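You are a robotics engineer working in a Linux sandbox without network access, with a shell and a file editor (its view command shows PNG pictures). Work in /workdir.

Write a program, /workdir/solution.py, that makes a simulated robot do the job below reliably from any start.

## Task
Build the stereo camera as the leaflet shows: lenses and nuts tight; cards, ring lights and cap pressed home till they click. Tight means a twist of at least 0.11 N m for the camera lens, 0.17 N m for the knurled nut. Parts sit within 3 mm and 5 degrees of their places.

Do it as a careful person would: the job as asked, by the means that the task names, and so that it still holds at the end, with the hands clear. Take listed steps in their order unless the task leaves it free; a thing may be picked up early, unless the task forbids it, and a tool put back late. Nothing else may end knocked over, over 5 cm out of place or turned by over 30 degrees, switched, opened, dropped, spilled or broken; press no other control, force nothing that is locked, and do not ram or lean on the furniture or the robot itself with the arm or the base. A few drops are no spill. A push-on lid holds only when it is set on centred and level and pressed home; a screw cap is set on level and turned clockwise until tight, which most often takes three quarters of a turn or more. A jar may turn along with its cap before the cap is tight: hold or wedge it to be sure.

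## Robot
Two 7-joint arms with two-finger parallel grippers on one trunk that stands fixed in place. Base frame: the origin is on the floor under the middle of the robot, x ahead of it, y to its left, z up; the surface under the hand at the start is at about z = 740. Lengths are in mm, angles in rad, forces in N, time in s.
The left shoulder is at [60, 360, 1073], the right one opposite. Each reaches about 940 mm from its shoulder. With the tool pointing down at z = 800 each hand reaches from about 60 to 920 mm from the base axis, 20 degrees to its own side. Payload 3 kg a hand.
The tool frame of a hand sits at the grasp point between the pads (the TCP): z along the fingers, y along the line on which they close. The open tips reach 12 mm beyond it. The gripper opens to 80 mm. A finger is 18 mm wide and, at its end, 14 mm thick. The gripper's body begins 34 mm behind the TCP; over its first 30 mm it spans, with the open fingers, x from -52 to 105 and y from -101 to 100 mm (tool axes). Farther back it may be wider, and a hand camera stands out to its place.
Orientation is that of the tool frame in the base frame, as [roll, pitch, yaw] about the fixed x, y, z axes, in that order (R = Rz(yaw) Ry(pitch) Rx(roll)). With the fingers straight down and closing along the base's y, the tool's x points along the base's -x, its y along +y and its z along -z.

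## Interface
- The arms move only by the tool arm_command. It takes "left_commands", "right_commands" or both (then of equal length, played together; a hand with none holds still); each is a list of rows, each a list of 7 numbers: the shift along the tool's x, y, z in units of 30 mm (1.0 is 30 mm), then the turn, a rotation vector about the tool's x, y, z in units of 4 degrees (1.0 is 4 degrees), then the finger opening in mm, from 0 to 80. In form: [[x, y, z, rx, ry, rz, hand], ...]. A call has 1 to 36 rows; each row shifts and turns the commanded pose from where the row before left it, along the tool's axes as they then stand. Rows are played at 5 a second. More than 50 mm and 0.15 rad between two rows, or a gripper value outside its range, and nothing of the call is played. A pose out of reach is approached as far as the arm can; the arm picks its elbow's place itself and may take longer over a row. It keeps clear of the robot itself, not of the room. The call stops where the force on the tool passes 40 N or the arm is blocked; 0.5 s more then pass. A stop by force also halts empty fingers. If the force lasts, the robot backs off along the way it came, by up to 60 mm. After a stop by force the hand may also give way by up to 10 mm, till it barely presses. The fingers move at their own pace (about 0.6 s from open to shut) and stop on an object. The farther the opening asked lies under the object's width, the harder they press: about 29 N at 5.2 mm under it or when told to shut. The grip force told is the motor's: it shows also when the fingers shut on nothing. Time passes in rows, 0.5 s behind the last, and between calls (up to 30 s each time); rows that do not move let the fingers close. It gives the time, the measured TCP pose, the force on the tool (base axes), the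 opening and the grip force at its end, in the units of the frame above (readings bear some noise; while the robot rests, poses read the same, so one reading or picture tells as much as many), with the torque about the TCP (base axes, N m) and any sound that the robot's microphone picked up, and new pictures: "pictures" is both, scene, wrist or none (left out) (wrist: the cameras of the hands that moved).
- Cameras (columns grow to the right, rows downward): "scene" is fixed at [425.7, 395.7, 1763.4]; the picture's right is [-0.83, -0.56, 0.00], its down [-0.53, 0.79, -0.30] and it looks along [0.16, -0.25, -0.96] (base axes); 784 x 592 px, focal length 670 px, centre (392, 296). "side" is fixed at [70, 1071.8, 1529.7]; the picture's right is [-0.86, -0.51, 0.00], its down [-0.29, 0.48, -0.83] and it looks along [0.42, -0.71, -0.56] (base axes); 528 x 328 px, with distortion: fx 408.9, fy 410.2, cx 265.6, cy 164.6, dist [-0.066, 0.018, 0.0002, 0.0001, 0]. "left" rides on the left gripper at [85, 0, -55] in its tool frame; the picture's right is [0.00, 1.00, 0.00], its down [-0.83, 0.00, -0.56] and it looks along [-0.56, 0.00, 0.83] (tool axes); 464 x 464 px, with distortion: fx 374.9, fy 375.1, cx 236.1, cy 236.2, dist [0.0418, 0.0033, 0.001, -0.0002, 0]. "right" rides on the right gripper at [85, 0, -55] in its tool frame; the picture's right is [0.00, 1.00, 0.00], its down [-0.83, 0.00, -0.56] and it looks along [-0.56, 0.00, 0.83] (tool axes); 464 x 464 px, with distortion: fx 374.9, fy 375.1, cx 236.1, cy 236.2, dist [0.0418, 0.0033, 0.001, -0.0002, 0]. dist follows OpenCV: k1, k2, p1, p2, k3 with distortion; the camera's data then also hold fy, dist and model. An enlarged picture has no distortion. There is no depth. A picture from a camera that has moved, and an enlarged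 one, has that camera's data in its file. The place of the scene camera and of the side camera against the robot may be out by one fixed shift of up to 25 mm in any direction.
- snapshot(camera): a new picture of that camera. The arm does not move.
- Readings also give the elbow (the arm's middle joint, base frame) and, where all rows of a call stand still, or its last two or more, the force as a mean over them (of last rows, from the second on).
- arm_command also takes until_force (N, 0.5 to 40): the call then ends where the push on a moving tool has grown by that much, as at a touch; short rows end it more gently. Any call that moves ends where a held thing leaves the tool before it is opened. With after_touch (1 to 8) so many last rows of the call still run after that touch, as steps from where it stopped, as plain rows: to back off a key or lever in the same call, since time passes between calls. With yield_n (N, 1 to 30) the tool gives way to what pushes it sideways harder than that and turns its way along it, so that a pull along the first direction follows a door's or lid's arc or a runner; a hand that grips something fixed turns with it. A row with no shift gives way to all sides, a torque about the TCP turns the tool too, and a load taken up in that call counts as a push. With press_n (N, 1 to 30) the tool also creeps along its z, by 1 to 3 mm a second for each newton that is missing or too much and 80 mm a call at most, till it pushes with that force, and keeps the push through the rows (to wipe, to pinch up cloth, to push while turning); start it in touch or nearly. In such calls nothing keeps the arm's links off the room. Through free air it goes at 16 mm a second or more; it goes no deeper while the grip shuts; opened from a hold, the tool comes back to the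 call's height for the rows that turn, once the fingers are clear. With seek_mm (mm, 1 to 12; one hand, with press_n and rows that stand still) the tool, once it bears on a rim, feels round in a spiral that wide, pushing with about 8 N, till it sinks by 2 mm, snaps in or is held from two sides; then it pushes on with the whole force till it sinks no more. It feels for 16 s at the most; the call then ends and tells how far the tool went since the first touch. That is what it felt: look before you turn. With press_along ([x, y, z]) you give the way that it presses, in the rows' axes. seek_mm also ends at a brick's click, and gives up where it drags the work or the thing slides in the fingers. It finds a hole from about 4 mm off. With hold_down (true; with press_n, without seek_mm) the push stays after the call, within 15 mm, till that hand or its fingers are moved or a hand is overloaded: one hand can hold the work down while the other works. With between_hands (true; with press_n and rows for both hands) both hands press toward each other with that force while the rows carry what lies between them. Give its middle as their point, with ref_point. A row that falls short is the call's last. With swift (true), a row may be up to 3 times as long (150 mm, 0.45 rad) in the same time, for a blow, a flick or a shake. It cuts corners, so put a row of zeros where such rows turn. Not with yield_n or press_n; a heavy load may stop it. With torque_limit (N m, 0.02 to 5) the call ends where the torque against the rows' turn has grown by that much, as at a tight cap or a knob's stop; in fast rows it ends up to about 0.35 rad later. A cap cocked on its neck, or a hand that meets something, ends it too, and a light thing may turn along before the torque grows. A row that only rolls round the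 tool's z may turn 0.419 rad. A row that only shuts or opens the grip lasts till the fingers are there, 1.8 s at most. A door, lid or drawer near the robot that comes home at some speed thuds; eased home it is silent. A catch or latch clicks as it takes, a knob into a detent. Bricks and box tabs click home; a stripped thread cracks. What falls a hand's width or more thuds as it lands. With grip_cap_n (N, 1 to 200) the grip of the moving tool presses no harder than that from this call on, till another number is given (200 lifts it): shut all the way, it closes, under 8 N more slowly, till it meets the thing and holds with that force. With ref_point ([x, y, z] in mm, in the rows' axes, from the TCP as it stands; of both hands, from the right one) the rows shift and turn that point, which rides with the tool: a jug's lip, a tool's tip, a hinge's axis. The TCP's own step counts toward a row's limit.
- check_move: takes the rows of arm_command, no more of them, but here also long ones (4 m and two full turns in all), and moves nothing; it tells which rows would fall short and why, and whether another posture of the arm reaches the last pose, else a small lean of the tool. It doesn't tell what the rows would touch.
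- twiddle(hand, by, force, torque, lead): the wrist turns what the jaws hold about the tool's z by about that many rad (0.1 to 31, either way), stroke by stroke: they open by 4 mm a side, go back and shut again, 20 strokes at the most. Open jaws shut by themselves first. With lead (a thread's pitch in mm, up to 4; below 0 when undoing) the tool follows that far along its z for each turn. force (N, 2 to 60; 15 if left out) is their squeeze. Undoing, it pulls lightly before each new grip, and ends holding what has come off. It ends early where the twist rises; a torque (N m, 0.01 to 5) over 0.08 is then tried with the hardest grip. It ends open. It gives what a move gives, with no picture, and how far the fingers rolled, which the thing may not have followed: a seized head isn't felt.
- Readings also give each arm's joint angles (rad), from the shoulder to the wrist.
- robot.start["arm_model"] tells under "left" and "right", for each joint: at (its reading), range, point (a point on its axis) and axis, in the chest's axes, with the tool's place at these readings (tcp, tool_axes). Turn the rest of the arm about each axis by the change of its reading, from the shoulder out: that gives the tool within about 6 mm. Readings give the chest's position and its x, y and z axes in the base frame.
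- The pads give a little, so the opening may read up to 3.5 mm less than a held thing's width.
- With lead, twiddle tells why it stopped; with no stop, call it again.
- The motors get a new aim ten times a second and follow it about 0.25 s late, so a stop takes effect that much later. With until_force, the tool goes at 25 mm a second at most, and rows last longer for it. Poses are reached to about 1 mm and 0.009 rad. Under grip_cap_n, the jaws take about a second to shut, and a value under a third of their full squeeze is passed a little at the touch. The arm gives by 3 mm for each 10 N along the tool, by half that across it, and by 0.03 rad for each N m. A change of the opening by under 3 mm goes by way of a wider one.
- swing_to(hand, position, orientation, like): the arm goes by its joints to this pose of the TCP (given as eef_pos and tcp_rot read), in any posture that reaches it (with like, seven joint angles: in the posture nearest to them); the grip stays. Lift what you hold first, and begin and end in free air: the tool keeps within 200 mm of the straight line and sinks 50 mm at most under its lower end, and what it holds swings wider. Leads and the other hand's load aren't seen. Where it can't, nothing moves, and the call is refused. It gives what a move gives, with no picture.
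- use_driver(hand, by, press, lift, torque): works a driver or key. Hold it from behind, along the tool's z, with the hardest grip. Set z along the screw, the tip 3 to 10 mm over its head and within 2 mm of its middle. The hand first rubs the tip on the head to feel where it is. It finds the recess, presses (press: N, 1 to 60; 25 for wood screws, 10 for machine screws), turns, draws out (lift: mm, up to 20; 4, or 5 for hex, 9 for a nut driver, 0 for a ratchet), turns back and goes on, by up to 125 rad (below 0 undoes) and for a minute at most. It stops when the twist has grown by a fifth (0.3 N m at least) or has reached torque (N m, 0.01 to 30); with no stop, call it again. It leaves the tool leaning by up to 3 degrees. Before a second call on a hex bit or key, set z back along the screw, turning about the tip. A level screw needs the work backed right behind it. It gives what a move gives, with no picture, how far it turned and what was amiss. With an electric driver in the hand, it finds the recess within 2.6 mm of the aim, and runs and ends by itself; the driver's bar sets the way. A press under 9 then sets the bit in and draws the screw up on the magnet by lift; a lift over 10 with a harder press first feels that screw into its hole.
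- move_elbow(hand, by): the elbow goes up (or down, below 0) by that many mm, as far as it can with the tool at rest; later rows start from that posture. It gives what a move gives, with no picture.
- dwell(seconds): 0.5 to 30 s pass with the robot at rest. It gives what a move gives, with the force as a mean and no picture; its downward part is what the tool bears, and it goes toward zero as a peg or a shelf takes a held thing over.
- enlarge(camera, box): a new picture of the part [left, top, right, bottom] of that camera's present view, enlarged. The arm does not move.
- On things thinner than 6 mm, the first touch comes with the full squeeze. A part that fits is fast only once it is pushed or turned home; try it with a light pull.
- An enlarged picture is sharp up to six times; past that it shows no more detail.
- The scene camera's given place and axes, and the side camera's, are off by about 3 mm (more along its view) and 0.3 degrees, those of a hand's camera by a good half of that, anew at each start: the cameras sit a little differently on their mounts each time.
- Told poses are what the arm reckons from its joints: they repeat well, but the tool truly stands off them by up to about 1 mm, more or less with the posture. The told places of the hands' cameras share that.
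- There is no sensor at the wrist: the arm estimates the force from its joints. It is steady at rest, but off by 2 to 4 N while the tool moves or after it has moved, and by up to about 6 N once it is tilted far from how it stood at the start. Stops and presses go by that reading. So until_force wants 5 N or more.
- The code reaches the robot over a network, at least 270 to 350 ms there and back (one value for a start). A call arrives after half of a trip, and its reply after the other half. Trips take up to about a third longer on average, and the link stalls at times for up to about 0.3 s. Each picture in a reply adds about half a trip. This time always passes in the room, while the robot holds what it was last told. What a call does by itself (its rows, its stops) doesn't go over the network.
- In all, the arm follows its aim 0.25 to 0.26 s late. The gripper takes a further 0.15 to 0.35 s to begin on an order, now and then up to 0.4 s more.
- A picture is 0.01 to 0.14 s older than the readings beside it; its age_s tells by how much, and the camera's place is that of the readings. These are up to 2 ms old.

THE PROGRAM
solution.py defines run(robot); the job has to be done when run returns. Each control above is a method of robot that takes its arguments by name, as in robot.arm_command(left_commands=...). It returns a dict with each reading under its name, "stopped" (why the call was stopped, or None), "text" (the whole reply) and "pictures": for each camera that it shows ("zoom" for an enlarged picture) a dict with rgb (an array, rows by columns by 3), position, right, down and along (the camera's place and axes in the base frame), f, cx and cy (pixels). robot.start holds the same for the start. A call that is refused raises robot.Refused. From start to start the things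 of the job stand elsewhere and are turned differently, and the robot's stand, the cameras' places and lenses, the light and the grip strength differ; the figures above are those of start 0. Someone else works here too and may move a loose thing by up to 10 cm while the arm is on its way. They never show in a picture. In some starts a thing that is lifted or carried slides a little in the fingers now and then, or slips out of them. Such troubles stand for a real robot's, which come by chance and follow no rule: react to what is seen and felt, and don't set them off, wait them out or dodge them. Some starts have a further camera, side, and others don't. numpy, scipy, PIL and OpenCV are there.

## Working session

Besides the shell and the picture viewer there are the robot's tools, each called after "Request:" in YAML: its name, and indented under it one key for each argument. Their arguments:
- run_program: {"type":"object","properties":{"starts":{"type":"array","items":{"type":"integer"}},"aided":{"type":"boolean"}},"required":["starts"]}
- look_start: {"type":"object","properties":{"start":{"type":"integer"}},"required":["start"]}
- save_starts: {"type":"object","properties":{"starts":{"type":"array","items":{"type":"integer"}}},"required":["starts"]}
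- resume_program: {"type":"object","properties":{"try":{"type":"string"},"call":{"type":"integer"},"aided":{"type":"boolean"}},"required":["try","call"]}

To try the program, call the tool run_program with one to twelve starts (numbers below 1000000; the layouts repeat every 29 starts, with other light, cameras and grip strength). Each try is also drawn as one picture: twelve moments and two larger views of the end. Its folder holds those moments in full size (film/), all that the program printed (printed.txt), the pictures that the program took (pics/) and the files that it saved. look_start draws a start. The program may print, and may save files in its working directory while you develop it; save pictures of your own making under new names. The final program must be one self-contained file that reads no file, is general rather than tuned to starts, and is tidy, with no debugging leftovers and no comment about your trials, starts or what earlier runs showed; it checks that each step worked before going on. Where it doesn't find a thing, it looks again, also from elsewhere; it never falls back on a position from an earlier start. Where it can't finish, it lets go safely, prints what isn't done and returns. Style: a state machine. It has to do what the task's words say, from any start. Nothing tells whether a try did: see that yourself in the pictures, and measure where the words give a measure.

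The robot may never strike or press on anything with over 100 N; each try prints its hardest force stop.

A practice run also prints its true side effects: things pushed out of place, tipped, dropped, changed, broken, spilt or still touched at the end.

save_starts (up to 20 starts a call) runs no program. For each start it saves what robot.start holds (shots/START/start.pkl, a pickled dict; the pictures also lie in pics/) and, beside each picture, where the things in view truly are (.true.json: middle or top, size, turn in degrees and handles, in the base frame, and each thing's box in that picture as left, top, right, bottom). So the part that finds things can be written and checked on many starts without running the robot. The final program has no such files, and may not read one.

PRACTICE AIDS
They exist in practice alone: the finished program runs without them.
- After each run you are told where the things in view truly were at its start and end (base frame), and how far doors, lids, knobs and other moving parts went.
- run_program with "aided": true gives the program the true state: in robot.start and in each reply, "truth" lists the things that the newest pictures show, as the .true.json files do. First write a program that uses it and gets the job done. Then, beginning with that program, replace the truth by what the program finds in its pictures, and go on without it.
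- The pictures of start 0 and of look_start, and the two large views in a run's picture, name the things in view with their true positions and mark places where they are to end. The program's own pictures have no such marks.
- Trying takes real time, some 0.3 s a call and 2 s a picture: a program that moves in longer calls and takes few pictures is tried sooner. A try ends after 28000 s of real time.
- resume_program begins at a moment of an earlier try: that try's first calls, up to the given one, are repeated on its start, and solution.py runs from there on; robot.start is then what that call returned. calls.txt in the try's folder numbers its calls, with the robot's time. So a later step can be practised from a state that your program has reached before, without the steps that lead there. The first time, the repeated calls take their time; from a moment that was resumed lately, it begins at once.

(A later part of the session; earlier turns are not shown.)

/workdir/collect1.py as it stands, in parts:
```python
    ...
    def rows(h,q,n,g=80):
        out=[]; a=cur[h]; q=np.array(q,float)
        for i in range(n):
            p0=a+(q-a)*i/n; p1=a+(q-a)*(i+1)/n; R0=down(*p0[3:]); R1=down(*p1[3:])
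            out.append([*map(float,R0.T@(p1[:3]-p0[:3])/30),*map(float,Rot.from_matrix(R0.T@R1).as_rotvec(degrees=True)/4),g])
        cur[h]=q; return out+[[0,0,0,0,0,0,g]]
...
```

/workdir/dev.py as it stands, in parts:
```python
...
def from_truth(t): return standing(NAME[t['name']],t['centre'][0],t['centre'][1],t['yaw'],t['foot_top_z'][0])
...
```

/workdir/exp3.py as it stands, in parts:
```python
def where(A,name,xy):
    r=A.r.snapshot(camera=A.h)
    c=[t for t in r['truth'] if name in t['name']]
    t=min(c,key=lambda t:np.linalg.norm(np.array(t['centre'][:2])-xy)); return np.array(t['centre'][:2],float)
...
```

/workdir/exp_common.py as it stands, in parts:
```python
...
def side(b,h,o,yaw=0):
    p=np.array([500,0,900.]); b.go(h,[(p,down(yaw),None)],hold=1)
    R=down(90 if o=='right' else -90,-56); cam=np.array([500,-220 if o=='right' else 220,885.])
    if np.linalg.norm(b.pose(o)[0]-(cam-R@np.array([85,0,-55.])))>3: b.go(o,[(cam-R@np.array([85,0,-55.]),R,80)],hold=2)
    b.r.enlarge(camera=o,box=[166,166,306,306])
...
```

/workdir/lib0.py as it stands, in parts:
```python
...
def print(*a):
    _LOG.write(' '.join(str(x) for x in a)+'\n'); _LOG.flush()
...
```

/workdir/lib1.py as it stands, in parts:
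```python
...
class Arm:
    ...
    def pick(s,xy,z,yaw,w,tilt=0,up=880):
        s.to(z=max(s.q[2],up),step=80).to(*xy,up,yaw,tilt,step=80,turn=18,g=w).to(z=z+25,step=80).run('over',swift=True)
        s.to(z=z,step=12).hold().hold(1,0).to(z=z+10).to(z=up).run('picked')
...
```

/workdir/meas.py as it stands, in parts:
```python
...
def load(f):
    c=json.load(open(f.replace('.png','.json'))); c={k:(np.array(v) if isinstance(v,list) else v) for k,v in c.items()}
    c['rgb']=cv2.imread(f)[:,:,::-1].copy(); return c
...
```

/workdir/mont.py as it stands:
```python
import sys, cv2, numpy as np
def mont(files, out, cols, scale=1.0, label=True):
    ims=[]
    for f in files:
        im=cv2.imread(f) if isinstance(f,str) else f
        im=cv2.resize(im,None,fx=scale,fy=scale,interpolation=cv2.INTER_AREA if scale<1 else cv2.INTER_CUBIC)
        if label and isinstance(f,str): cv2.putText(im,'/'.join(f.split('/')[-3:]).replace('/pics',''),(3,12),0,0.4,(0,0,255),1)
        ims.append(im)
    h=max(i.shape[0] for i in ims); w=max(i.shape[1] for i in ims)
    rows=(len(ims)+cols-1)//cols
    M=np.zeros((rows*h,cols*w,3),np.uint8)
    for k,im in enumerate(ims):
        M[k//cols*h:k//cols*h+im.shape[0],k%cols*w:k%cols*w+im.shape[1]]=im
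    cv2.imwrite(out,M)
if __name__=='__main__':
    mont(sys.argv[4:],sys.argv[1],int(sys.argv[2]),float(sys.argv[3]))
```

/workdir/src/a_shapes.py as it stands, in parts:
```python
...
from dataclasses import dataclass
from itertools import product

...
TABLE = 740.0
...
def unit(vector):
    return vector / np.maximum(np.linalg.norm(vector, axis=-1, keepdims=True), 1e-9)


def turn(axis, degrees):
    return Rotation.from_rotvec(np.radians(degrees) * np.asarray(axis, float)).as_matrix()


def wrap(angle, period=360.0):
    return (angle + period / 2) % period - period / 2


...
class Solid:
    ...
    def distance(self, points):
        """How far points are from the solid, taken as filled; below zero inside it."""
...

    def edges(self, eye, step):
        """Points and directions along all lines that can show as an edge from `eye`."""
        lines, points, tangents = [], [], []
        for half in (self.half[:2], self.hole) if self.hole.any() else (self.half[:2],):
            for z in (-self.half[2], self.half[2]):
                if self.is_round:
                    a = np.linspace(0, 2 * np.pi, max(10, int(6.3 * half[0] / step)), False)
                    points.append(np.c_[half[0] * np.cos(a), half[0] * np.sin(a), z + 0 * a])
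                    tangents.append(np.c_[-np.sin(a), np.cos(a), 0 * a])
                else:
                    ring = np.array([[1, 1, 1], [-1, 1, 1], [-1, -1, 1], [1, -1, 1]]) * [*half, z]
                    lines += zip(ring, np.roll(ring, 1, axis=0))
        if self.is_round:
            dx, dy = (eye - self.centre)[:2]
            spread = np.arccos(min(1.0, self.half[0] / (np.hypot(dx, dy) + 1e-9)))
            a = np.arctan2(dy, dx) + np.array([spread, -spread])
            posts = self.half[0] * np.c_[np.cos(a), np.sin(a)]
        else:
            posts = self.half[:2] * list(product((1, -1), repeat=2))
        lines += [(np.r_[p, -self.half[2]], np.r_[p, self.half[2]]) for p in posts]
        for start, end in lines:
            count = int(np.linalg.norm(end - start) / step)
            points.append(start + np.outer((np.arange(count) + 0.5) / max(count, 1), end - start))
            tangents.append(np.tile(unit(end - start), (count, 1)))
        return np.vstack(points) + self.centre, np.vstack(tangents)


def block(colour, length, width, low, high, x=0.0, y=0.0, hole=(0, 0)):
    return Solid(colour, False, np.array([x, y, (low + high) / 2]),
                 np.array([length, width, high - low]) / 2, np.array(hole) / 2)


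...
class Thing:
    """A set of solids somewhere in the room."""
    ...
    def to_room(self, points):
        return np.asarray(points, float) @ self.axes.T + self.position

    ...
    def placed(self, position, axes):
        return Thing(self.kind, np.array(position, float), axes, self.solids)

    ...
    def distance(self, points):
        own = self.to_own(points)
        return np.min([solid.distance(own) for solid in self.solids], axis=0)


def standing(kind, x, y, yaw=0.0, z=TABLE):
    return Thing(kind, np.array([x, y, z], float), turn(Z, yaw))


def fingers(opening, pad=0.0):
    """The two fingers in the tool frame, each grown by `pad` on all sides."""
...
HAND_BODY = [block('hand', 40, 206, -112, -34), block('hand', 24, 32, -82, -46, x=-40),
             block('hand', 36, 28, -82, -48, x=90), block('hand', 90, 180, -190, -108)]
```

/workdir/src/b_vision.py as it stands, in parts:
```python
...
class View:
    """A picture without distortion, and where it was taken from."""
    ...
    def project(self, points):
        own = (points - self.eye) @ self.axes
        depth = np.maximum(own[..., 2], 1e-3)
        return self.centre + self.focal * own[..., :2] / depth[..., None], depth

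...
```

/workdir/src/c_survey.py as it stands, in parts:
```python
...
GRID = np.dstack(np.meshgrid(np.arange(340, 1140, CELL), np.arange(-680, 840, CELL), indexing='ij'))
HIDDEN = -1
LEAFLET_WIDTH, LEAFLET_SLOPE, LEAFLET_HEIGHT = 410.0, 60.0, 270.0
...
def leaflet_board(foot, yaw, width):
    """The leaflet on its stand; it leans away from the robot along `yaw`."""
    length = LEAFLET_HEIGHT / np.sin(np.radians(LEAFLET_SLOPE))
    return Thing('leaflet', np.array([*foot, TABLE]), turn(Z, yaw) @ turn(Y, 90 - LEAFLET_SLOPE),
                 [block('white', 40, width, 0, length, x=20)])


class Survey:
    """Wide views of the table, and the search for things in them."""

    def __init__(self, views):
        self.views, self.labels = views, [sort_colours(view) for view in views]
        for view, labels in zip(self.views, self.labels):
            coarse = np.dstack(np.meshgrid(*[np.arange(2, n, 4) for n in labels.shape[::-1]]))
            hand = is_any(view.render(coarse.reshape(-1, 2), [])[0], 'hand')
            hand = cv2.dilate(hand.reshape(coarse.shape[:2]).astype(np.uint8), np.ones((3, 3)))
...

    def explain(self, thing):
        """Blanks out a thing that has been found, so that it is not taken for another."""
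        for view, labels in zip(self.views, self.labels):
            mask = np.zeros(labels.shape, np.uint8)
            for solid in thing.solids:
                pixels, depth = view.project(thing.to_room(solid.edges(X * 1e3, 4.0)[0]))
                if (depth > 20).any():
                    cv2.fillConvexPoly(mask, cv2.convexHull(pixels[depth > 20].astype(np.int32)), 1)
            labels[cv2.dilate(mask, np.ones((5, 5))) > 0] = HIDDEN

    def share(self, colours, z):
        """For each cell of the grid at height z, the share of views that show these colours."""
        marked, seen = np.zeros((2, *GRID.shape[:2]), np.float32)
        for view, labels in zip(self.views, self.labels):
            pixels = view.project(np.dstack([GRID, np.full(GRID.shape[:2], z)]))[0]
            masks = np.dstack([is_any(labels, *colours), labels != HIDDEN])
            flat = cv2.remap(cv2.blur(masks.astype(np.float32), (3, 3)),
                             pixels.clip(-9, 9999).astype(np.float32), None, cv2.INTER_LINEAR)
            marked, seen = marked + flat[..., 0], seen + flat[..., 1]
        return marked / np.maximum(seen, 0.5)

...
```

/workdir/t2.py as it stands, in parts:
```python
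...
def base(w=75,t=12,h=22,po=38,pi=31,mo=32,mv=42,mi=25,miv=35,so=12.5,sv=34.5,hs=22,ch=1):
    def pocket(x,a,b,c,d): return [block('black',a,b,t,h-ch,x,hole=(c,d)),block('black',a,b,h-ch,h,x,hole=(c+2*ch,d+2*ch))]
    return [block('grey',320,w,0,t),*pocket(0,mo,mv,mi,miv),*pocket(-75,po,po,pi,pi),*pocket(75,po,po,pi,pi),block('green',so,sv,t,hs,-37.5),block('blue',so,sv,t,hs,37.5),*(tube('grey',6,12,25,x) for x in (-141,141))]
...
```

```bash
cd /workdir; python - <<'E'
s=open('src/a_shapes.py').read()
s=s.replace('''    def edges(self, eye, step):''','''    def corners(self, pad=0.0):
        """Points that span the solid, grown by `pad`."""
        a = np.linspace(0, 2 * np.pi, 16, False)
        ring = np.c_[np.cos(a), np.sin(a)] if self.is_round else product((1, -1), repeat=2)
        return self.centre + (self.half + pad) * [[x, y, z] for x, y in ring for z in (1, -1)]

    def edges(self, eye, step):''')
s=s.replace("from itertools import product","from functools import lru_cache\nfrom itertools import product")
open('src/a_shapes.py','w').write(s)
s=open('src/c_survey.py').read()
a=s.index('    def explain'); b=s.index('    def share')
s=s[:a]+'''    def explain(self, thing, pad=2.0):
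        """Blanks out a thing that has been found, so that it is not taken for another."""
        for view, labels in zip(self.views, self.labels):
            mask = np.zeros(labels.shape, np.uint8)
            for solid in thing.solids:
                pixels, depth = view.project(thing.to_room(solid.corners(pad)))
                if (depth > 10).any():
                    cv2.fillConvexPoly(mask, cv2.convexHull(pixels[depth > 10].astype(np.int32)), 1)
            labels[mask > 0] = HIDDEN

'''+s[b:]
a=s.index('    length = LEAFLET_HEIGHT'); b=s.index('class Survey')
s=s[:a]+'''    cuts = np.linspace(0, LEAFLET_HEIGHT / np.sin(np.radians(LEAFLET_SLOPE)), 25)
    return Thing('leaflet', np.array([*foot, TABLE]), turn(Z, yaw) @ turn(Y, 90 - LEAFLET_SLOPE),
                 [block('white', 30, width, low, high, x=15) for low, high in zip(cuts, cuts[1:])])


'''+s[b:]
open('src/c_survey.py','w').write(s)
E
cat > src/d_arm.py <<'E'


# ---------------------------------------------------------------------------------------------
# The arms
# ---------------------------------------------------------------------------------------------
# A pose is [x, y, z, yaw, tilt, roll]. At zero angles the fingers point down and close along y,
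# with the camera on the robot's side. A tilt above zero raises the camera.

SWIFT, STEADY, GUARDED, CREEP = (70, 16), (45, 8), (5, 4), (2, 2)    # mm and degrees a row
FULL_STRETCH = 719.0


class Setback(Exception):
    """A step did not go as planned."""


def tool_axes(poses):
    angles = np.asarray(poses)[..., [3, 5, 4]] + [0, 0, 180]
    return Rotation.from_euler('ZXY', angles, degrees=True).as_matrix()


def pose_from(position, axes, near_yaw):
    yaw, roll, tilt = Rotation.from_matrix(axes).as_euler('ZXY', degrees=True)
    return np.r_[position, near_yaw + wrap(yaw - near_yaw), wrap(tilt - 180), roll]


def at_height(pose, z):
    return np.r_[pose[:2], z, pose[3:]]


def turned_about(pose, centre, degrees):
    """The pose after a turn about the vertical through `centre`."""
    place = centre[:2] + turn(Z, degrees)[:2, :2] @ (pose[:2] - centre[:2])
    return np.r_[place, pose[2], pose[3] + degrees, pose[4:]]


class Arm:
    """One arm: collects rows, plays them, and keeps track of its pose and of what it holds."""

    def __init__(self, robot, side):
        self.robot, self.side, self.reply = robot, side, robot.start
        self.sign = 1 if side == 'left' else -1
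        self.shoulder = np.array(robot.start['chest position']) + [60, 360 * self.sign, 0]
        self.twist_range = (-164 - 45 * self.sign, 164 - 45 * self.sign)
        self.rows, self.opening, self.sounds = [], 80.0, ''
        self.mount, self.load = None, None
        yaw = self.bearing(self.reading('eef_pos')) - np.degrees(self.reading('joint angles')[6])
        self.pose = np.array([0, 0, 0, yaw, 0, 0])
        self.pose = self.measured

    def reading(self, name):
        return np.array(self.reply[f'{self.side}_{name}'], float)

    @property
    def measured(self):
        axes = Rotation.from_euler('xyz', self.reading('tcp_rot')).as_matrix()
        return pose_from(self.reading('eef_pos'), axes, self.pose[3])

    @property
    def held(self):
        """The load as a thing in the room."""
        pose = self.measured
        axes = tool_axes(pose)
        return self.load.placed(pose[:3] + axes @ self.load.position, axes @ self.load.axes)

    def note_load(self, thing, pose):
        axes = tool_axes(pose)
        self.load = thing.placed((thing.position - pose[:3]) @ axes, axes.T @ thing.axes)

    def bearing(self, points):
        off = points[..., :2] - self.shoulder[:2]
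        return np.degrees(np.arctan2(off[..., 1], off[..., 0]))

    def posture(self, poses):
        """For each pose, how far the arm is stretched and how far its wrist is twisted."""
        own = np.einsum('ni,nij->nj', poses[:, :3] - self.shoulder, tool_axes(poses))
        stretch = np.hypot(own[:, 2] - 207, np.hypot(own[:, 0], own[:, 1]) - 88)
        rough = poses[:, 3] - self.bearing(poses)
        return stretch, rough + wrap(np.degrees(np.arctan2(-own[:, 1], -own[:, 0])) - rough)

    def drawn_in(self, poses):
        """The poses, those out of reach moved toward the shoulder."""
        poses = np.array(poses, float)
        for _ in range(4):
            excess = np.maximum(self.posture(poses)[0] - (FULL_STRETCH - 4), 0)
            poses[:, :2] -= unit(poses[:, :2] - self.shoulder[:2]) * excess[:, None]
        return poses

    def to(self, goal, pace=STEADY):
        """Adds the rows that lead to a pose."""
        change = goal - self.pose
        count = max(np.linalg.norm(change[:3]) / pace[0], np.linalg.norm(change[3:]) / pace[1], 1)
        for pose in np.linspace(self.pose, goal, int(np.ceil(count - 1e-6)) + 1)[1:]:
            axes = tool_axes(self.pose)
            rotation = Rotation.from_matrix(axes.T @ tool_axes(pose)).as_rotvec(degrees=True)
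            self.rows.append([*((pose - self.pose)[:3] @ axes / 30).tolist(),
                              *(rotation / 4).tolist(), self.opening])
            self.pose = pose
        return self

    def to_height(self, z, pace=STEADY):
        return self.to(at_height(self.pose, z), pace)

    def wait(self, count=1):
        self.rows += [[0.0] * 6 + [self.opening]] * count
        return self

    def grip(self, opening):
        self.opening = float(np.clip(opening, 0, 80))
        return self.wait()

    def play(self, **options):
        """Plays the rows collected. Only a move that feels its way may stop early."""
        rows, self.rows = self.rows, []
        if 'press_n' in options:
            options['press_along'] = (-Z @ tool_axes(self.measured)).tolist()
        for first in range(0, len(rows), 36):
            self.reply = self.robot.arm_command(
                **{f'{self.side}_commands': rows[first:first + 36]}, **options)
            self.sounds += ' '.join(line for line in self.reply['text'].splitlines() if 'heard' in line)
            if self.reply['stopped']:
                break
        feels = 'until_force' in options or 'press_n' in options
        stopped, measured = self.reply['stopped'], self.measured
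        if stopped:
            self.pose = measured
        elif 'press_n' in options:
            self.pose[2] = measured[2] - 0.3 * options['press_n']
        elif not feels:
            slack = np.array([0.8, 0.8, 0.8, 0.5, 0.5, 0.5])
            self.pose = measured + np.clip(self.pose - measured, -slack, slack)
        if stopped and not feels:
            raise Setback(f'the {self.side} arm was stopped: {stopped}')
        return bool(stopped)

    def reaches(self, poses):
        """Asks the robot whether the arm could go through these poses from where it stands."""
        start = self.pose
        for pose in poses:
            self.to(pose, (200, 30))
        rows, self.rows, self.pose = self.rows[:36], [], start
        reply = self.robot.check_move(**{f'{self.side}_commands': rows})
        return 'would fall short' not in reply['text']

    def look(self):
        """A new picture of the hand's camera."""
        width = self.robot.start['pictures'][self.side]['rgb'].shape[1]
        self.reply = self.robot.enlarge(camera=self.side, box=[0, 0, width, width])
        pose = self.measured
        hand = Thing('hand', pose[:3], tool_axes(pose), fingers(float(self.reading('grip_width')), 1))
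        return View(self.reply['pictures']['zoom'], hand, np.zeros(6) if self.mount is None else self.mount)
E
cat > src/e_plan.py <<'E'


# ---------------------------------------------------------------------------------------------
# Planning
# ---------------------------------------------------------------------------------------------

@dataclass(frozen=True)
class Handling:
    """How a kind of part is held, and how it goes into the camera."""
    width: float                # between the pads
    tips: float                 # height of the fingertips above its foot
    period: float               # it can be held alike every so many degrees
    seat: float = 0.0           # height of its foot above the table once it is home
    depth: float = 0.0          # how far above that it may first bear on a rim
    entered: float = 2.5        # within this of its seat, it has passed that rim
    host: str = 'base'          # what it sits in
    clicks: bool = False
    across: float = 0.0         # yaw of the hand against the part
    tilts: tuple = (0, 10, -10, 18, -18, 26, -26)


@dataclass(frozen=True)
class Thread:
    """How a part is screwed on."""
    travel: float
    degrees: float
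    stroke: float               # degrees for each new grip
    tilt: float
    squeeze: float              # the pads slip at this grip before the base turns along
    torque: float               # N m that count as tight


CARD = Handling(9.7, 27, 180, seat=12, depth=10, entered=7.8, clicks=True, across=90)
HANDLING = {
    'base': Handling(74.8, 4, 180, tilts=(0, 10, -10, 18)),
    'green card': CARD,
    'blue card': CARD,
    'projector': Handling(33.8, 25, 180, seat=12, depth=10),
    'cube': Handling(29.7, 13, 90, seat=12, depth=10),
    'lens': Handling(29.2, 18, 15, seat=45, depth=5, entered=1.5, host='cube'),
    'hood': Handling(53.8, 53, 180, seat=12, depth=13, tilts=(0, 10, 18)),
    'nut': Handling(24.2, 2.5, 10, seat=17, depth=8, entered=1.2),
    'filter': Handling(33.1, 6.5, 15, seat=90, depth=6, host='hood'),
    'ring light': Handling(53.4, 3.5, 15, seat=90, depth=6, entered=4, host='hood', clicks=True),
    'cap': Handling(29.0, 3, 15, seat=90, depth=6, entered=4, host='hood', clicks=True),
}
THREADS = {'lens': Thread(2.2, 1100, 250, 0, 24, 0.13), 'nut': Thread(6.0, 2180, 76, -26, 29, 0.19)}

# The leaflet's steps: each part, and its place along the base.
STEPS = [('green card', -37.5), ('blue card', 37.5), ('projector', 0), ('cube', -75), ('cube', 75),
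         ('lens', -75), ('lens', 75), ('hood', 0), ('nut', -141), ('nut', 141), ('filter', -75),
         ('filter', 75), ('ring light', -75), ('ring light', 75), ('cap', 0)]
PICK_GAP, RELEASE_GAP = 13.0, 8.0


def skin(solids, step):
    """Points spread over the faces of some blocks."""
    points = []
    for solid in solids:
        grid = np.array(list(product(*(np.linspace(-1, 1, int(2 * h / step) + 2) for h in solid.half))))
        points.append(solid.centre + grid[np.abs(grid).max(1) == 1] * solid.half)
    return np.vstack(points)


BODY_POINTS = skin(HAND_BODY, 20.0)


@lru_cache(None)
def finger_points(opening):
    return skin(fingers(opening), 9.0)


class Ground:
    """A map of how high things stand on the table."""
    PITCH, CORNER, SHAPE = 2.0, np.array([200.0, -800.0]), (550, 900)

    def __init__(self, things):
        self.heights = np.full(self.SHAPE, TABLE, np.float32)
        hulls = [thing.to_room(solid.corners()) for thing in things for solid in thing.solids]
        for hull in sorted(hulls, key=lambda points: points[:, 2].max()):
            cells = np.rint((hull[:, :2] - self.CORNER) / self.PITCH).astype(np.int32)
            cv2.fillConvexPoly(self.heights, cv2.convexHull(cells[:, ::-1].copy()), hull[:, 2].max())
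        self.widened = {}

    def cells(self, points):
        index = np.rint((points[..., :2] - self.CORNER) / self.PITCH).astype(int)
        return index[..., 0].clip(0, self.SHAPE[0] - 1), index[..., 1].clip(0, self.SHAPE[1] - 1)

    def headroom(self, poses, points, pad):
        """For each pose, how far these points of the tool are above all that is within `pad`."""
        if pad not in self.widened:
            size = 2 * round(pad / self.PITCH) + 1
            disc = cv2.getStructuringElement(cv2.MORPH_ELLIPSE, (size, size))
            self.widened[pad] = cv2.dilate(self.heights, disc)
        points = poses[:, None, :3] + points @ tool_axes(poses).transpose(0, 2, 1)
        return (points[..., 2] - self.widened[pad][self.cells(points)]).min(1)

    def elbow_room(self, tabletop):
        """For each cell, how far it is from any thing and from the table's edge."""
        outline = cv2.convexHull(np.column_stack(self.cells(GRID[tabletop])[::-1]).astype(np.int32))
        free = cv2.fillConvexPoly(np.zeros(self.SHAPE, np.uint8), outline, 1)
        free[self.heights > TABLE + 1] = 0
        return cv2.distanceTransform(free, cv2.DIST_L2, 5) * self.PITCH


def grip_pose(thing, yaw, tilt, roll=0.0):
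    drop = 12 * np.cos(np.radians(tilt)) + 9 * abs(np.sin(np.radians(tilt)))
    height = thing.position[2] + HANDLING[thing.kind].tips + drop
    return np.array([*thing.position[:2], height, yaw, tilt, roll])


def pick_opening(kind, roll):
    return min(HANDLING[kind].width + PICK_GAP + 0.7 * abs(roll), 80.0)


def nominal_seat(base, step):
    kind, along = step
    return Thing(kind, base.to_room([along, 0, HANDLING[kind].seat]), base.axes)


@dataclass(eq=False)
class Move:
    """One arm takes a part to a target: a seat in the camera, or a free place on the table."""
    arm: Arm
    part: Thing
    pick: np.ndarray
    target: Thing
    place: np.ndarray
    cost: float
    is_step: bool


def cheapest(moves):
    return min(filter(None, moves), key=lambda move: move.cost, default=None)


class Planner:
    """Finds the next move toward getting a part into its seat."""

    def __init__(self, arms, loose, others, tabletop, failed):
        self.arms, self.loose, self.others = arms, loose, others
        self.tabletop, self.failed = tabletop, failed
        self.holds = lru_cache(None)(self._holds)

    def _holds(self, arm, thing, ground, purpose):
        """For each tilt, the best pose in which the arm can hold a thing, with its cost.

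        The purpose is 'pick', 'stretch' (a pick that may roll the hand), 'put' or 'seat'.
        """
        handling = HANDLING[thing.kind]
        thread = THREADS.get(thing.kind) if purpose == 'seat' else None
        stroke = thread.stroke if thread else 0
        yaws = thing.yaw + handling.across + stroke / 2 + np.arange(-720, 720, handling.period)
        yaws = yaws[np.abs(yaws - arm.bearing(thing.position) - np.mean(arm.twist_range)) < 185]
        rolls = (0, 10, -10, 18, -18) if purpose == 'stretch' and handling.period > 45 else (0,)
        best = {}
        for roll in rolls:
            poses = np.array([grip_pose(thing, yaw, tilt, roll) for yaw in yaws
                              for tilt in ([thread.tilt] if thread else handling.tilts)])
            opening = (pick_opening(thing.kind, roll) if purpose in ('pick', 'stretch')
                       else min(handling.width + RELEASE_GAP, 80.0))
            costs = np.max([self.strain(arm, poses - back * np.eye(6)[3], opening, ground, purpose)
                            for back in np.linspace(0, stroke, 1 + int(stroke / 15))], axis=0)
            for cost, pose in zip(costs, poses):
                if cost < best.get(pose[4], (np.inf,))[0]:
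                    best[pose[4]] = (cost, pose)
        return best

    def strain(self, arm, poses, opening, ground, purpose):
        """How awkward each pose is; infinite where it is out of reach or would touch something."""
        stretch, twist = arm.posture(poses)
        stretch = np.maximum(stretch, arm.posture(poses + 90 * np.eye(6)[2])[0])
        twist = np.abs(twist - np.mean(arm.twist_range))
        costs = (0.06 * np.abs(poses[:, 4]) + 0.4 * np.abs(poses[:, 5]) + twist / 300
                 + 0.05 * np.maximum(stretch - 675, 0) + 0.1 * np.maximum(twist - 135, 0))
        for failed_arm, pose in self.failed:
            costs += 6 * (failed_arm is arm) * (np.abs(poses - pose).max(1) < 25)
        costs[(stretch > FULL_STRETCH - (12 if purpose == 'seat' else 6)) | (twist > 152)] = np.inf
        open_ = np.isfinite(costs)
        if open_.any():
            tips, poses = finger_points(opening), poses[open_]
            clear = ((ground.headroom(poses, tips, 2) > -0.5)
                     & (ground.headroom(poses, BODY_POINTS, 6) > 4))
            costs[open_] += (np.where(clear, 0, np.inf) + 2 * (ground.headroom(poses, tips, 8) < -0.5)
                             + 2 * (ground.headroom(poses, BODY_POINTS, 18) < 8))
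        return costs

    def transfer(self, part, target, ground, is_step):
        """The best way for one arm to take a part to a target, if there is one."""
        moves = []
        for arm in self.arms:
            picks = self.holds(arm, part, ground, 'pick' if is_step else 'stretch')
            places = self.holds(arm, target, ground, 'seat' if is_step else 'put') if picks else {}
            for tilt in picks.keys() & places.keys():
                (pick_cost, pick), (place_cost, place) = picks[tilt], places[tilt]
                moves.append(Move(arm, part, pick, target, place, pick_cost + place_cost, is_step))
        return cheapest(moves)

    def free_places(self, thing, ground, toward):
        """Places on the table with room for a thing, the handiest first."""
        room, places = ground.elbow_room(self.tabletop), []
        spots = GRID[::6, ::6][self.tabletop[::6, ::6]]
        period = HANDLING[thing.kind].period
        for yaw in thing.yaw + np.arange(0, period, 30):
            outline = standing(thing.kind, 0, 0, yaw).outline(12.0)[:, :2]
            margin = room[ground.cells(spots[:, None] + outline)].min(1)
            costs = (np.linalg.norm(spots - toward, axis=1) - 4 * np.minimum(margin, 60)
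                     + 0.2 * abs(wrap(yaw - thing.yaw, period)))
            places += [(cost, *spot, yaw) for cost, spot in zip(costs[margin > 22], spots[margin > 22])]
        return [standing(thing.kind, *place[1:]) for place in sorted(places)[:250]]

    def relocation(self, thing, rest, toward, follow_up):
        """A move of a thing to a free place, from where `follow_up` gives a finite further cost."""
        ground, moves = Ground(rest), []
        for place in self.free_places(thing, ground, toward):
            move = self.transfer(thing, place, ground, False)
            further = follow_up(place, ground) if move else np.inf
            if np.isfinite(further):
                move.cost += further + 8
                moves.append(move)
                if len(moves) == 6:
                    break
        return cheapest(moves)

    def fetch(self, seat, things):
        """A move that seats a part of the right kind, or hands it to a place from where it can be."""
        def onward(place, ground):
            move = self.transfer(place, seat, ground, True)
            return move.cost if move else np.inf

        parts = [thing for thing in things if thing.kind == seat.kind and thing not in self.others]
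        rests = [[thing for thing in things if thing is not part] for part in parts]
        grounds = [Ground(rest) for rest in rests]
        move = cheapest(self.transfer(part, seat, ground, True) for part, ground in zip(parts, grounds))
        if move and move.cost < 12:
            return move
        middle = np.array([560.0, seat.position[1] / 2])
        return cheapest([move] + [
            self.relocation(part, rest, middle, onward) for part, rest, ground in zip(parts, rests, grounds)
            if any(self.holds(arm, seat, ground, 'seat') for arm in self.arms)])

    def clearing(self, seat):
        """A move that takes a loose thing out of the way of a step."""
        things = self.loose + self.others
        spots = np.array([seat.middle] + [t.middle for t in self.loose if t.kind == seat.kind])
        for blocker in sorted(self.loose, key=lambda thing: -thing.bounds.half[2]):
            rest = [thing for thing in things if thing is not blocker]
            if blocker.distance(spots).min() > 150 or 'card' in blocker.kind or not self.fetch(seat, rest):
                continue

            def onward(place, _):
                if place.distance(seat.middle[None])[0] < 130:
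                    return np.inf
                move = self.fetch(seat, rest + [place])
                return move.cost if move else np.inf

            move = self.relocation(blocker, rest, blocker.position[:2], onward)
            if move:
                return move
        return None

    def base_cost(self, base):
        """How awkward the most demanding steps are with the base standing so."""
        fixed = [thing for thing in self.others if thing.kind in ('holder', 'leaflet')]
        bare, hooded = Ground(fixed), Ground(fixed + [nominal_seat(base, ('hood', 0))])
        return sum(min((cost for arm in self.arms for cost, _ in self.holds(
            arm, nominal_seat(base, step), hooded if step[0] == 'nut' else bare, 'seat').values()),
            default=np.inf) for step in STEPS if step[0] in ('lens', 'hood', 'nut'))

    def base_move(self, base):
        """A move of the base to where the arms can do every step."""
        rest = [thing for thing in self.loose + self.others if thing is not base]
        return self.relocation(base, rest, np.array([620.0, base.position[1] / 2]),
                               lambda place, _: self.base_cost(place))

    def next_move(self, base, seat, is_empty):
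        if is_empty and not np.isfinite(self.base_cost(base)):
            return self.base_move(base)
        return self.fetch(seat, self.loose + self.others) or self.clearing(seat)
E
cat > t5.py <<'E'
from dev import *
import json
class Fake:
    def __init__(s,st): s.start=st
def layout(s):
    T={}
    for f in glob.glob(f'/workdir/shots/{s}/pics/*.true.json'):
        for t in json.load(open(f))['things']: T[(t['name'],tuple(t['centre']))]=t
    return [from_truth(t) for t in T.values()]
LEAF={1:((932,224),16),2:((919,268),-1),3:((927,118),6),4:((985,66),-4),6:((923,102),-4),8:((898,-149),-15),11:((1015,-6),-6)}
def simulate(s,things=None,verbose=True):
    st=pickle.load(open(f'/workdir/shots/0/start.pkl','rb')); arms=[Arm(Fake(st),h) for h in ('left','right')]
    T=things or layout(s); base=[t for t in T if t.kind=='base'][0]; loose=[t for t in T if t is not base]
    fixed=[standing('holder',*np.mean([t.position[:2] for t in T if 'card' in t.kind],0),90)]
    hood=[t for t in T if t.kind=='hood'][0]
    fixed.append(leaflet_board(*LEAF.get(s,((max(905,hood.position[0]+85),hood.position[1]),0)),420))
    top=(GRID[...,0]>base.position[0]*0+min(t.position[0] for t in T)-30)&(GRID[...,1]>-520)&(GRID[...,1]<760)
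    mounted=[]; out=[]; t0=time.time(); ok=True
    for step in STEPS:
        for k in range(4):
            P=Planner(arms,loose,[base]+mounted+fixed,top,[])
            m=P.next_move(base,nominal_seat(base,step),not mounted)
            if m is None: out.append('FAIL '+step[0]); ok=False; break
            tag=m.arm.side[0].upper()+':'+m.part.kind[:4]+('' if m.is_step else '>(%d,%d,%d)'%(*m.target.position[:2],m.target.yaw))+(' t%d'%m.pick[4] if m.pick[4] else '')+(' r%d'%m.pick[5] if m.pick[5] else '')+(' c%.0f'%m.cost if m.cost>(5 if m.is_step else 16) else '')
            out.append(tag)
            if m.part is base: base=m.target; continue
            loose.remove(m.part)
            if m.is_step: mounted.append(m.target); break
            loose.append(m.target)
        if m is None or not m.is_step: ok=False; break
    if verbose or not ok: print(s,'%.0fs'%(time.time()-t0),'; '.join(out),flush=True)
    return ok
if __name__=='__main__':
    for s in map(int,sys.argv[1:]): simulate(s)
E
python t5.py 0 1 2 3 4 5 6 7 8 9 & python t5.py 10 11 12 13 14 15 16 17 18 19 > /tmp/b.txt; wait; cat /tmp/b.txt
```

```text
0 2s L:gree; L:blue; L:proj t18; L:cube; L:cube t-10; R:lens; R:lens>(652,112,3) t10; L:lens; L:hood; L:nut>(628,-80,138); R:nut t-26 c7; L:nut t-26 c8; R:filt; R:filt t-18; L:ring; L:ring; R:cap
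1 1s L:gree; L:blue; L:proj; L:cube; L:cube; L:lens; L:lens>(484,64,159) t18; L:lens; L:hood; L:nut t-26 c7; L:nut>(652,-8,57); R:nut t-26 c7; L:filt; L:filt t-10; L:ring; R:ring; R:cap
2 1s L:gree; L:blue; L:proj; L:cube; L:cube; L:lens; R:lens; L:hood>(556,16,-91) t18 r-10 c18; L:hood; L:nut t-26 c7; L:nut>(556,-56,-95) c17; R:nut t-26 c7; L:filt; R:filt; R:ring t-18; R:ring; R:cap
3 1s L:gree; L:blue; L:proj; L:cube; L:cube t10; L:lens; R:lens; L:hood>(700,-32,175) r10; L:hood; L:nut t-26 c7; L:nut>(556,-32,-124); R:nut t-26 c7; L:filt; L:filt; L:ring; L:ring t-10; R:cap
4 1s L:gree; L:blue; L:proj t10; L:cube; L:cube; L:lens; R:lens; FAIL hood
5 1s L:gree; L:blue; L:proj; L:cube; L:cube>(676,280,-58) t-18 r18 c19; L:cube; R:lens; R:lens; L:hood>(772,160,-66) r18 c17; L:hood; L:nut>(724,-104,-94) t10 c18; R:nut t-26 c8; L:nut t-26 c7; R:filt; L:filt; R:ring; R:ring; R:cap t-10
6 16s L:base>(604,136,-58) c22; L:gree; L:blue; L:proj; L:cube; L:cube; R:lens; R:lens; R:hood t10; L:nut t-26 c7; L:nut>(556,-32,1) c17; R:nut t-26 c9; R:filt; R:filt; R:ring; R:ring; L:cap t-10
7 2s L:gree; L:blue; R:hood>(772,-128,-120) r-10; L:proj; L:cube; L:cube; R:lens>(580,-8,79) t-18; L:lens; R:lens>(580,-32,-160) t26; R:lens; R:hood; L:nut t-26 c7; L:nut>(604,-200,127) t-18 c19; R:nut t-26 c7; L:filt; R:filt; R:ring; R:ring t-26; R:cap
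8 1s L:gree t-10; L:blue; L:proj; L:cube; R:cube; R:lens; R:lens; L:hood; L:nut t-26 c7; R:nut t-26 c7; R:filt; R:filt; L:ring; R:ring; R:cap t-10
9 2s L:gree; L:blue; L:proj; L:cube; L:cube; R:lens>(580,184,178); L:lens; L:lens>(556,-32,153) t18; L:lens; L:hood>(556,280,-95) r10; L:hood; L:nut t-26 c7; L:nut>(556,-32,-62) c16; R:nut t-26 c8; L:filt t-10; R:filt; L:ring; L:ring; R:cap t-10
10 1s L:gree; L:blue; L:hood>(820,232,-87); L:proj t-10; R:cube; L:cube; R:lens; R:lens; L:hood; L:nut t-26 c7; R:nut t-26 c9; R:filt t-10; R:filt t-26; R:ring; R:ring; L:cap
11 2s L:gree; L:blue; L:proj t26 c7; L:cube; L:cube; R:lens>(604,112,127); L:lens; R:lens>(628,-152,98) t-18; R:lens; FAIL hood
12 1s L:gree; L:blue; L:proj; L:cube; L:hood>(796,208,-98); L:cube; R:lens; R:lens; L:hood; L:nut t-26 c7; R:nut t-26 c7; R:filt; L:filt t-18; L:ring; R:ring; R:cap
13 1s L:gree; L:blue; L:proj>(508,-80,-157) t10 r10 c18; L:proj; L:cube; L:cube; R:lens; R:lens; L:hood; L:nut t-26 c7; R:nut t-26 c11; R:filt; R:filt; R:ring; R:ring; R:cap
14 2s L:gree; L:blue; L:proj; L:cube; L:cube; L:lens; R:lens>(652,-56,18); L:lens; L:hood; L:nut>(556,-80,-13); R:nut t-26 c7; L:nut t-26 c7; R:filt; R:filt t-10; R:ring; FAIL ring light
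15 1s L:gree; L:blue; L:proj; L:cube; L:cube; R:lens; L:lens; R:hood>(556,-104,91) t18 r18 c21; L:hood; R:nut t-26 c7; L:nut t-26 c7; R:filt; R:filt t-10; R:ring; R:ring t-10; R:cap
16 0s L:gree; L:blue; L:proj; L:cube; L:cube; L:lens; FAIL lens
17 1s L:gree; L:blue; R:hood>(748,-80,68); L:proj; L:cube; L:cube; R:lens; L:lens; R:hood; L:nut t-26 c7; L:nut>(532,-224,-66) t-10 c17; R:nut t-26 c7; R:filt; R:filt t-18; R:ring; R:ring; R:cap
18 2s L:gree; L:blue; L:hood>(532,256,-91); L:proj; L:cube t-10; L:cube>(532,-32,4) t18 r-10 c17; R:cube; R:lens; R:lens; L:hood; L:nut t-26 c7; R:nut t-26 c13; L:filt; L:filt t-18; R:ring; R:ring t-10; R:cap t-18
19 1s L:gree; L:blue; L:proj t-10; L:cube t26 c5; L:cube; R:lens; R:lens>(508,64,83) t-18; L:lens; L:hood; R:nut t-26 c7; L:nut t-26 c7; R:filt; L:filt; L:ring; R:ring t-18; L:cap
```

```bash
cd /workdir; python - <<'E'
s=open('src/e_plan.py').read()
a=s.index('@dataclass(frozen=True)\nclass Handling'); b=s.index('@dataclass(frozen=True)\nclass Thread')
s=s[:a]+'''@dataclass(frozen=True)
class Grip:
    """A way to hold a part."""
    width: float                # between the pads
    tips: float                 # height of the fingertips above its foot
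    period: float = 15          # the hand may be turned by any multiple of this
    across: float = 0           # yaw of the hand against the part
    tilts: tuple = (0, 10, -10, 18, -18, 26, -26, 33, -33)

    def pose(self, thing, yaw, tilt):
        drop = 12 * np.cos(np.radians(tilt)) + 9 * abs(np.sin(np.radians(tilt)))
        return np.array([*thing.position[:2], thing.position[2] + self.tips + drop, yaw, tilt, 0])

    @property
    def wide(self):
        return min(self.width + 13, 80)

    @property
    def loose(self):
        return min(self.width + 8, 80)


@dataclass(frozen=True)
class Seating:
    """How a kind of part goes into the camera."""
    height: float               # of its foot above the table once it is home
    depth: float                # how far above that it may first bear on a rim
    entered: float = 2.5        # within this of home, it has passed that rim
    host: str = 'base'          # what it sits in
    clicks: bool = False


'''+s[b:]
a=s.index('CARD = Handling'); b=s.index('THREADS =')
s=s[:a]+'''# The first grip seats a part. A second one, by a round top, only moves it about the table.
GRIPS = {
    'base': [Grip(74.8, 4, 180, tilts=(0, 10, -10, 18))],
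    'green card': [Grip(9.7, 27, 180, across=90)],
    'blue card': [Grip(9.7, 27, 180, across=90)],
    'projector': [Grip(33.8, 25, 180), Grip(17.8, 47.5)],
    'cube': [Grip(29.7, 13, 90), Grip(28.0, 32)],
    'lens': [Grip(29.2, 18)],
    'hood': [Grip(53.8, 53, 180, tilts=(0, 10, 18)), Grip(20.0, 78.8)],
    'nut': [Grip(24.2, 2.5, 10)],
    'filter': [Grip(33.1, 6.5)],
    'ring light': [Grip(53.4, 3.5)],
    'cap': [Grip(29.0, 3)],
}
SEATINGS = {
    'green card': Seating(12, 10, 7.8, clicks=True),
    'blue card': Seating(12, 10, 7.8, clicks=True),
    'projector': Seating(12, 10),
    'cube': Seating(12, 10),
    'lens': Seating(45, 3, 1.5, 'cube'),
    'hood': Seating(12, 13),
    'nut': Seating(17, 2, 1.2),
    'filter': Seating(90, 6, 2.5, 'hood'),
    'ring light': Seating(90, 6, 4, 'hood', clicks=True),
    'cap': Seating(90, 6, 4, 'hood', clicks=True),
}
'''+s[b:]
s=s.replace("PICK_GAP, RELEASE_GAP = 13.0, 8.0\n","")
a=s.index('def grip_pose'); b=s.index('def nominal_seat')
s=s[:a]+s[b:]
s=s.replace("HANDLING[kind].seat","SEATINGS[kind].height")
s=s.replace("    arm: Arm\n    part: Thing","    arm: Arm\n    grip: Grip\n    part: Thing")
a=s.index('    def _holds'); b=s.index('    def strain')
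s=s[:a]+'''    def _holds(self, arm, grip, thing, ground, purpose):
        """The best poses to 'pick', 'put' or 'seat' a thing, with their costs.

        There is one for each way the thing can lie in the hand: tilt and yaw against the thing.
        """
        thread = THREADS.get(thing.kind) if purpose == 'seat' else None
        stroke = thread.stroke if thread else 0
        yaws = thing.yaw + grip.across + stroke / 2 + np.arange(-720, 720, grip.period)
        yaws = yaws[np.abs(yaws - arm.bearing(thing.position) - np.mean(arm.twist_range)) < 185]
        poses = np.array([grip.pose(thing, yaw, tilt) for yaw in yaws
                          for tilt in ([thread.tilt] if thread else grip.tilts)])
        opening = grip.wide if purpose == 'pick' else grip.loose
        costs = np.max([self.strain(arm, poses - back * np.eye(6)[3], opening, ground, purpose)
                        for back in np.linspace(0, stroke, 1 + int(stroke / 15))], axis=0)
        best, symmetry = {}, min(SYMMETRY.get(thing.kind, 1), 180)
        for cost, pose in zip(costs, poses):
            lie = (pose[4], round(pose[3] - thing.yaw) % symmetry)
            if cost < best.get(lie, (np.inf,))[0]:
                best[lie] = (cost, pose)
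        return best

    def seat_cost(self, seat, ground):
        return min((cost for arm in self.arms for cost, _ in
                    self.holds(arm, GRIPS[seat.kind][0], seat, ground, 'seat').values()), default=np.inf)

'''+s[b:]
s=s.replace("0.06 * np.abs(poses[:, 4]) + 0.4 * np.abs(poses[:, 5]) + twist / 300","0.003 * poses[:, 4] ** 2 + twist / 300")
a=s.index('        moves = []\n        for arm in self.arms:'); b=s.index('    def free_places')
s=s[:a]+'''        moves, grips = [], GRIPS[part.kind]
        for arm, grip in product(self.arms, grips[:1] if is_step else grips):
            picks = self.holds(arm, grip, part, ground, 'pick')
            places = self.holds(arm, grip, target, ground, 'seat' if is_step else 'put') if picks else {}
            for lie in picks.keys() & places.keys():
                (pick_cost, pick), (place_cost, place) = picks[lie], places[lie]
                cost = pick_cost + place_cost + 5 * (grip is not grips[0])
                moves.append(Move(arm, grip, part, pick, target, place, cost, is_step))
        return cheapest(moves)

'''+s[b:]
s=s.replace("period = HANDLING[thing.kind].period","period = min(SYMMETRY.get(thing.kind, 1), 180)")
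s=s.replace("if any(self.holds(arm, seat, ground, 'seat') for arm in self.arms)])","if np.isfinite(self.seat_cost(seat, ground))])")
a=s.index("        return sum(min((cost for arm"); b=s.index('    def base_move')
s=s[:a]+'''        return sum(self.seat_cost(nominal_seat(base, step), hooded if step[0] == 'nut' else bare)
                   for step in STEPS if step[0] in ('lens', 'hood', 'nut'))

'''+s[b:]
s=s.replace("if move and move.cost < 12:","if move and move.cost < 15:")
open('src/e_plan.py','w').write(s)
s=open('t5.py').read()
s=s.replace("(' r%d'%m.pick[5] if m.pick[5] else '')","(' KNOB' if m.grip is not GRIPS[m.part.kind][0] else '')").replace("max(905,hood.position[0]+85)","max(915,hood.position[0]+85,*[t.position[0]+75 for t in T if abs(t.position[1]-hood.position[1])<230])").replace("(5 if m.is_step else 16)","(9 if m.is_step else 20)")
s=s.replace("out.append(tag)","out.append(tag) if not m.is_step or m.cost>9 else None")
open('t5.py','w').write(s)
E
python t5.py 0 1 2 3 4 5 6 7 8 9 & python t5.py 10 11 12 13 14 15 16 17 18 19 > /tmp/b.txt; wait; cat /tmp/b.txt
```

```text
0 2s R:lens>(652,112,3) t10; L:nut>(628,-80,138)
1 1s L:lens>(484,64,159) t18; L:nut>(652,-8,57)
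2 1s L:hood>(580,64,-91) t-18 KNOB; L:nut>(556,-56,-95) t-10
3 2s L:hood>(700,-32,175) t-10 KNOB; L:nut>(556,-32,-124)
4 2s L:hood>(796,112,77) t-18 KNOB; L:nut>(580,-176,92) t-26 c22
5 2s L:cube>(628,280,1) t-26 KNOB; L:hood>(772,160,-66) t-18 KNOB; L:nut>(724,-104,-94) t10
6 15s L:base>(604,136,-58) c23; L:nut>(556,-32,1); R:nut t-26 c10
7 2s L:hood>(820,40,89) t-10 KNOB; R:lens>(580,-56,-160) t-18; L:hood>(772,40,89) t-10 KNOB; L:nut>(604,-200,127) t-18
8 1s 
9 3s R:lens>(580,184,178); L:lens>(556,-32,153) t18; L:hood>(604,328,-95) t-10 KNOB; L:nut>(556,-32,-62)
10 2s L:hood>(844,184,-87) t10; R:nut t-26 c10
11 2s R:lens>(604,112,127); R:lens>(628,-80,98) t-10; L:hood>(676,448,95) t-26 KNOB
12 2s L:hood>(796,232,-98)
13 1s L:proj>(508,-56,-7) KNOB; R:nut t-26 c12
14 2s R:lens>(652,-56,18); L:nut>(556,-80,-13)
15 1s R:hood>(580,-176,91) t-26 KNOB
16 2s R:lens>(604,-56,-52) t-33; L:hood>(772,328,138) t-33 KNOB c21; L:nut>(580,-56,-86); R:nut t-26 c10
17 2s R:hood>(748,-80,68); L:nut>(532,-224,-66) t-10
18 2s L:hood>(532,256,-91); L:cube>(532,-8,4) KNOB; R:nut t-26 c14
19 1s R:lens>(508,88,83) t-10
```

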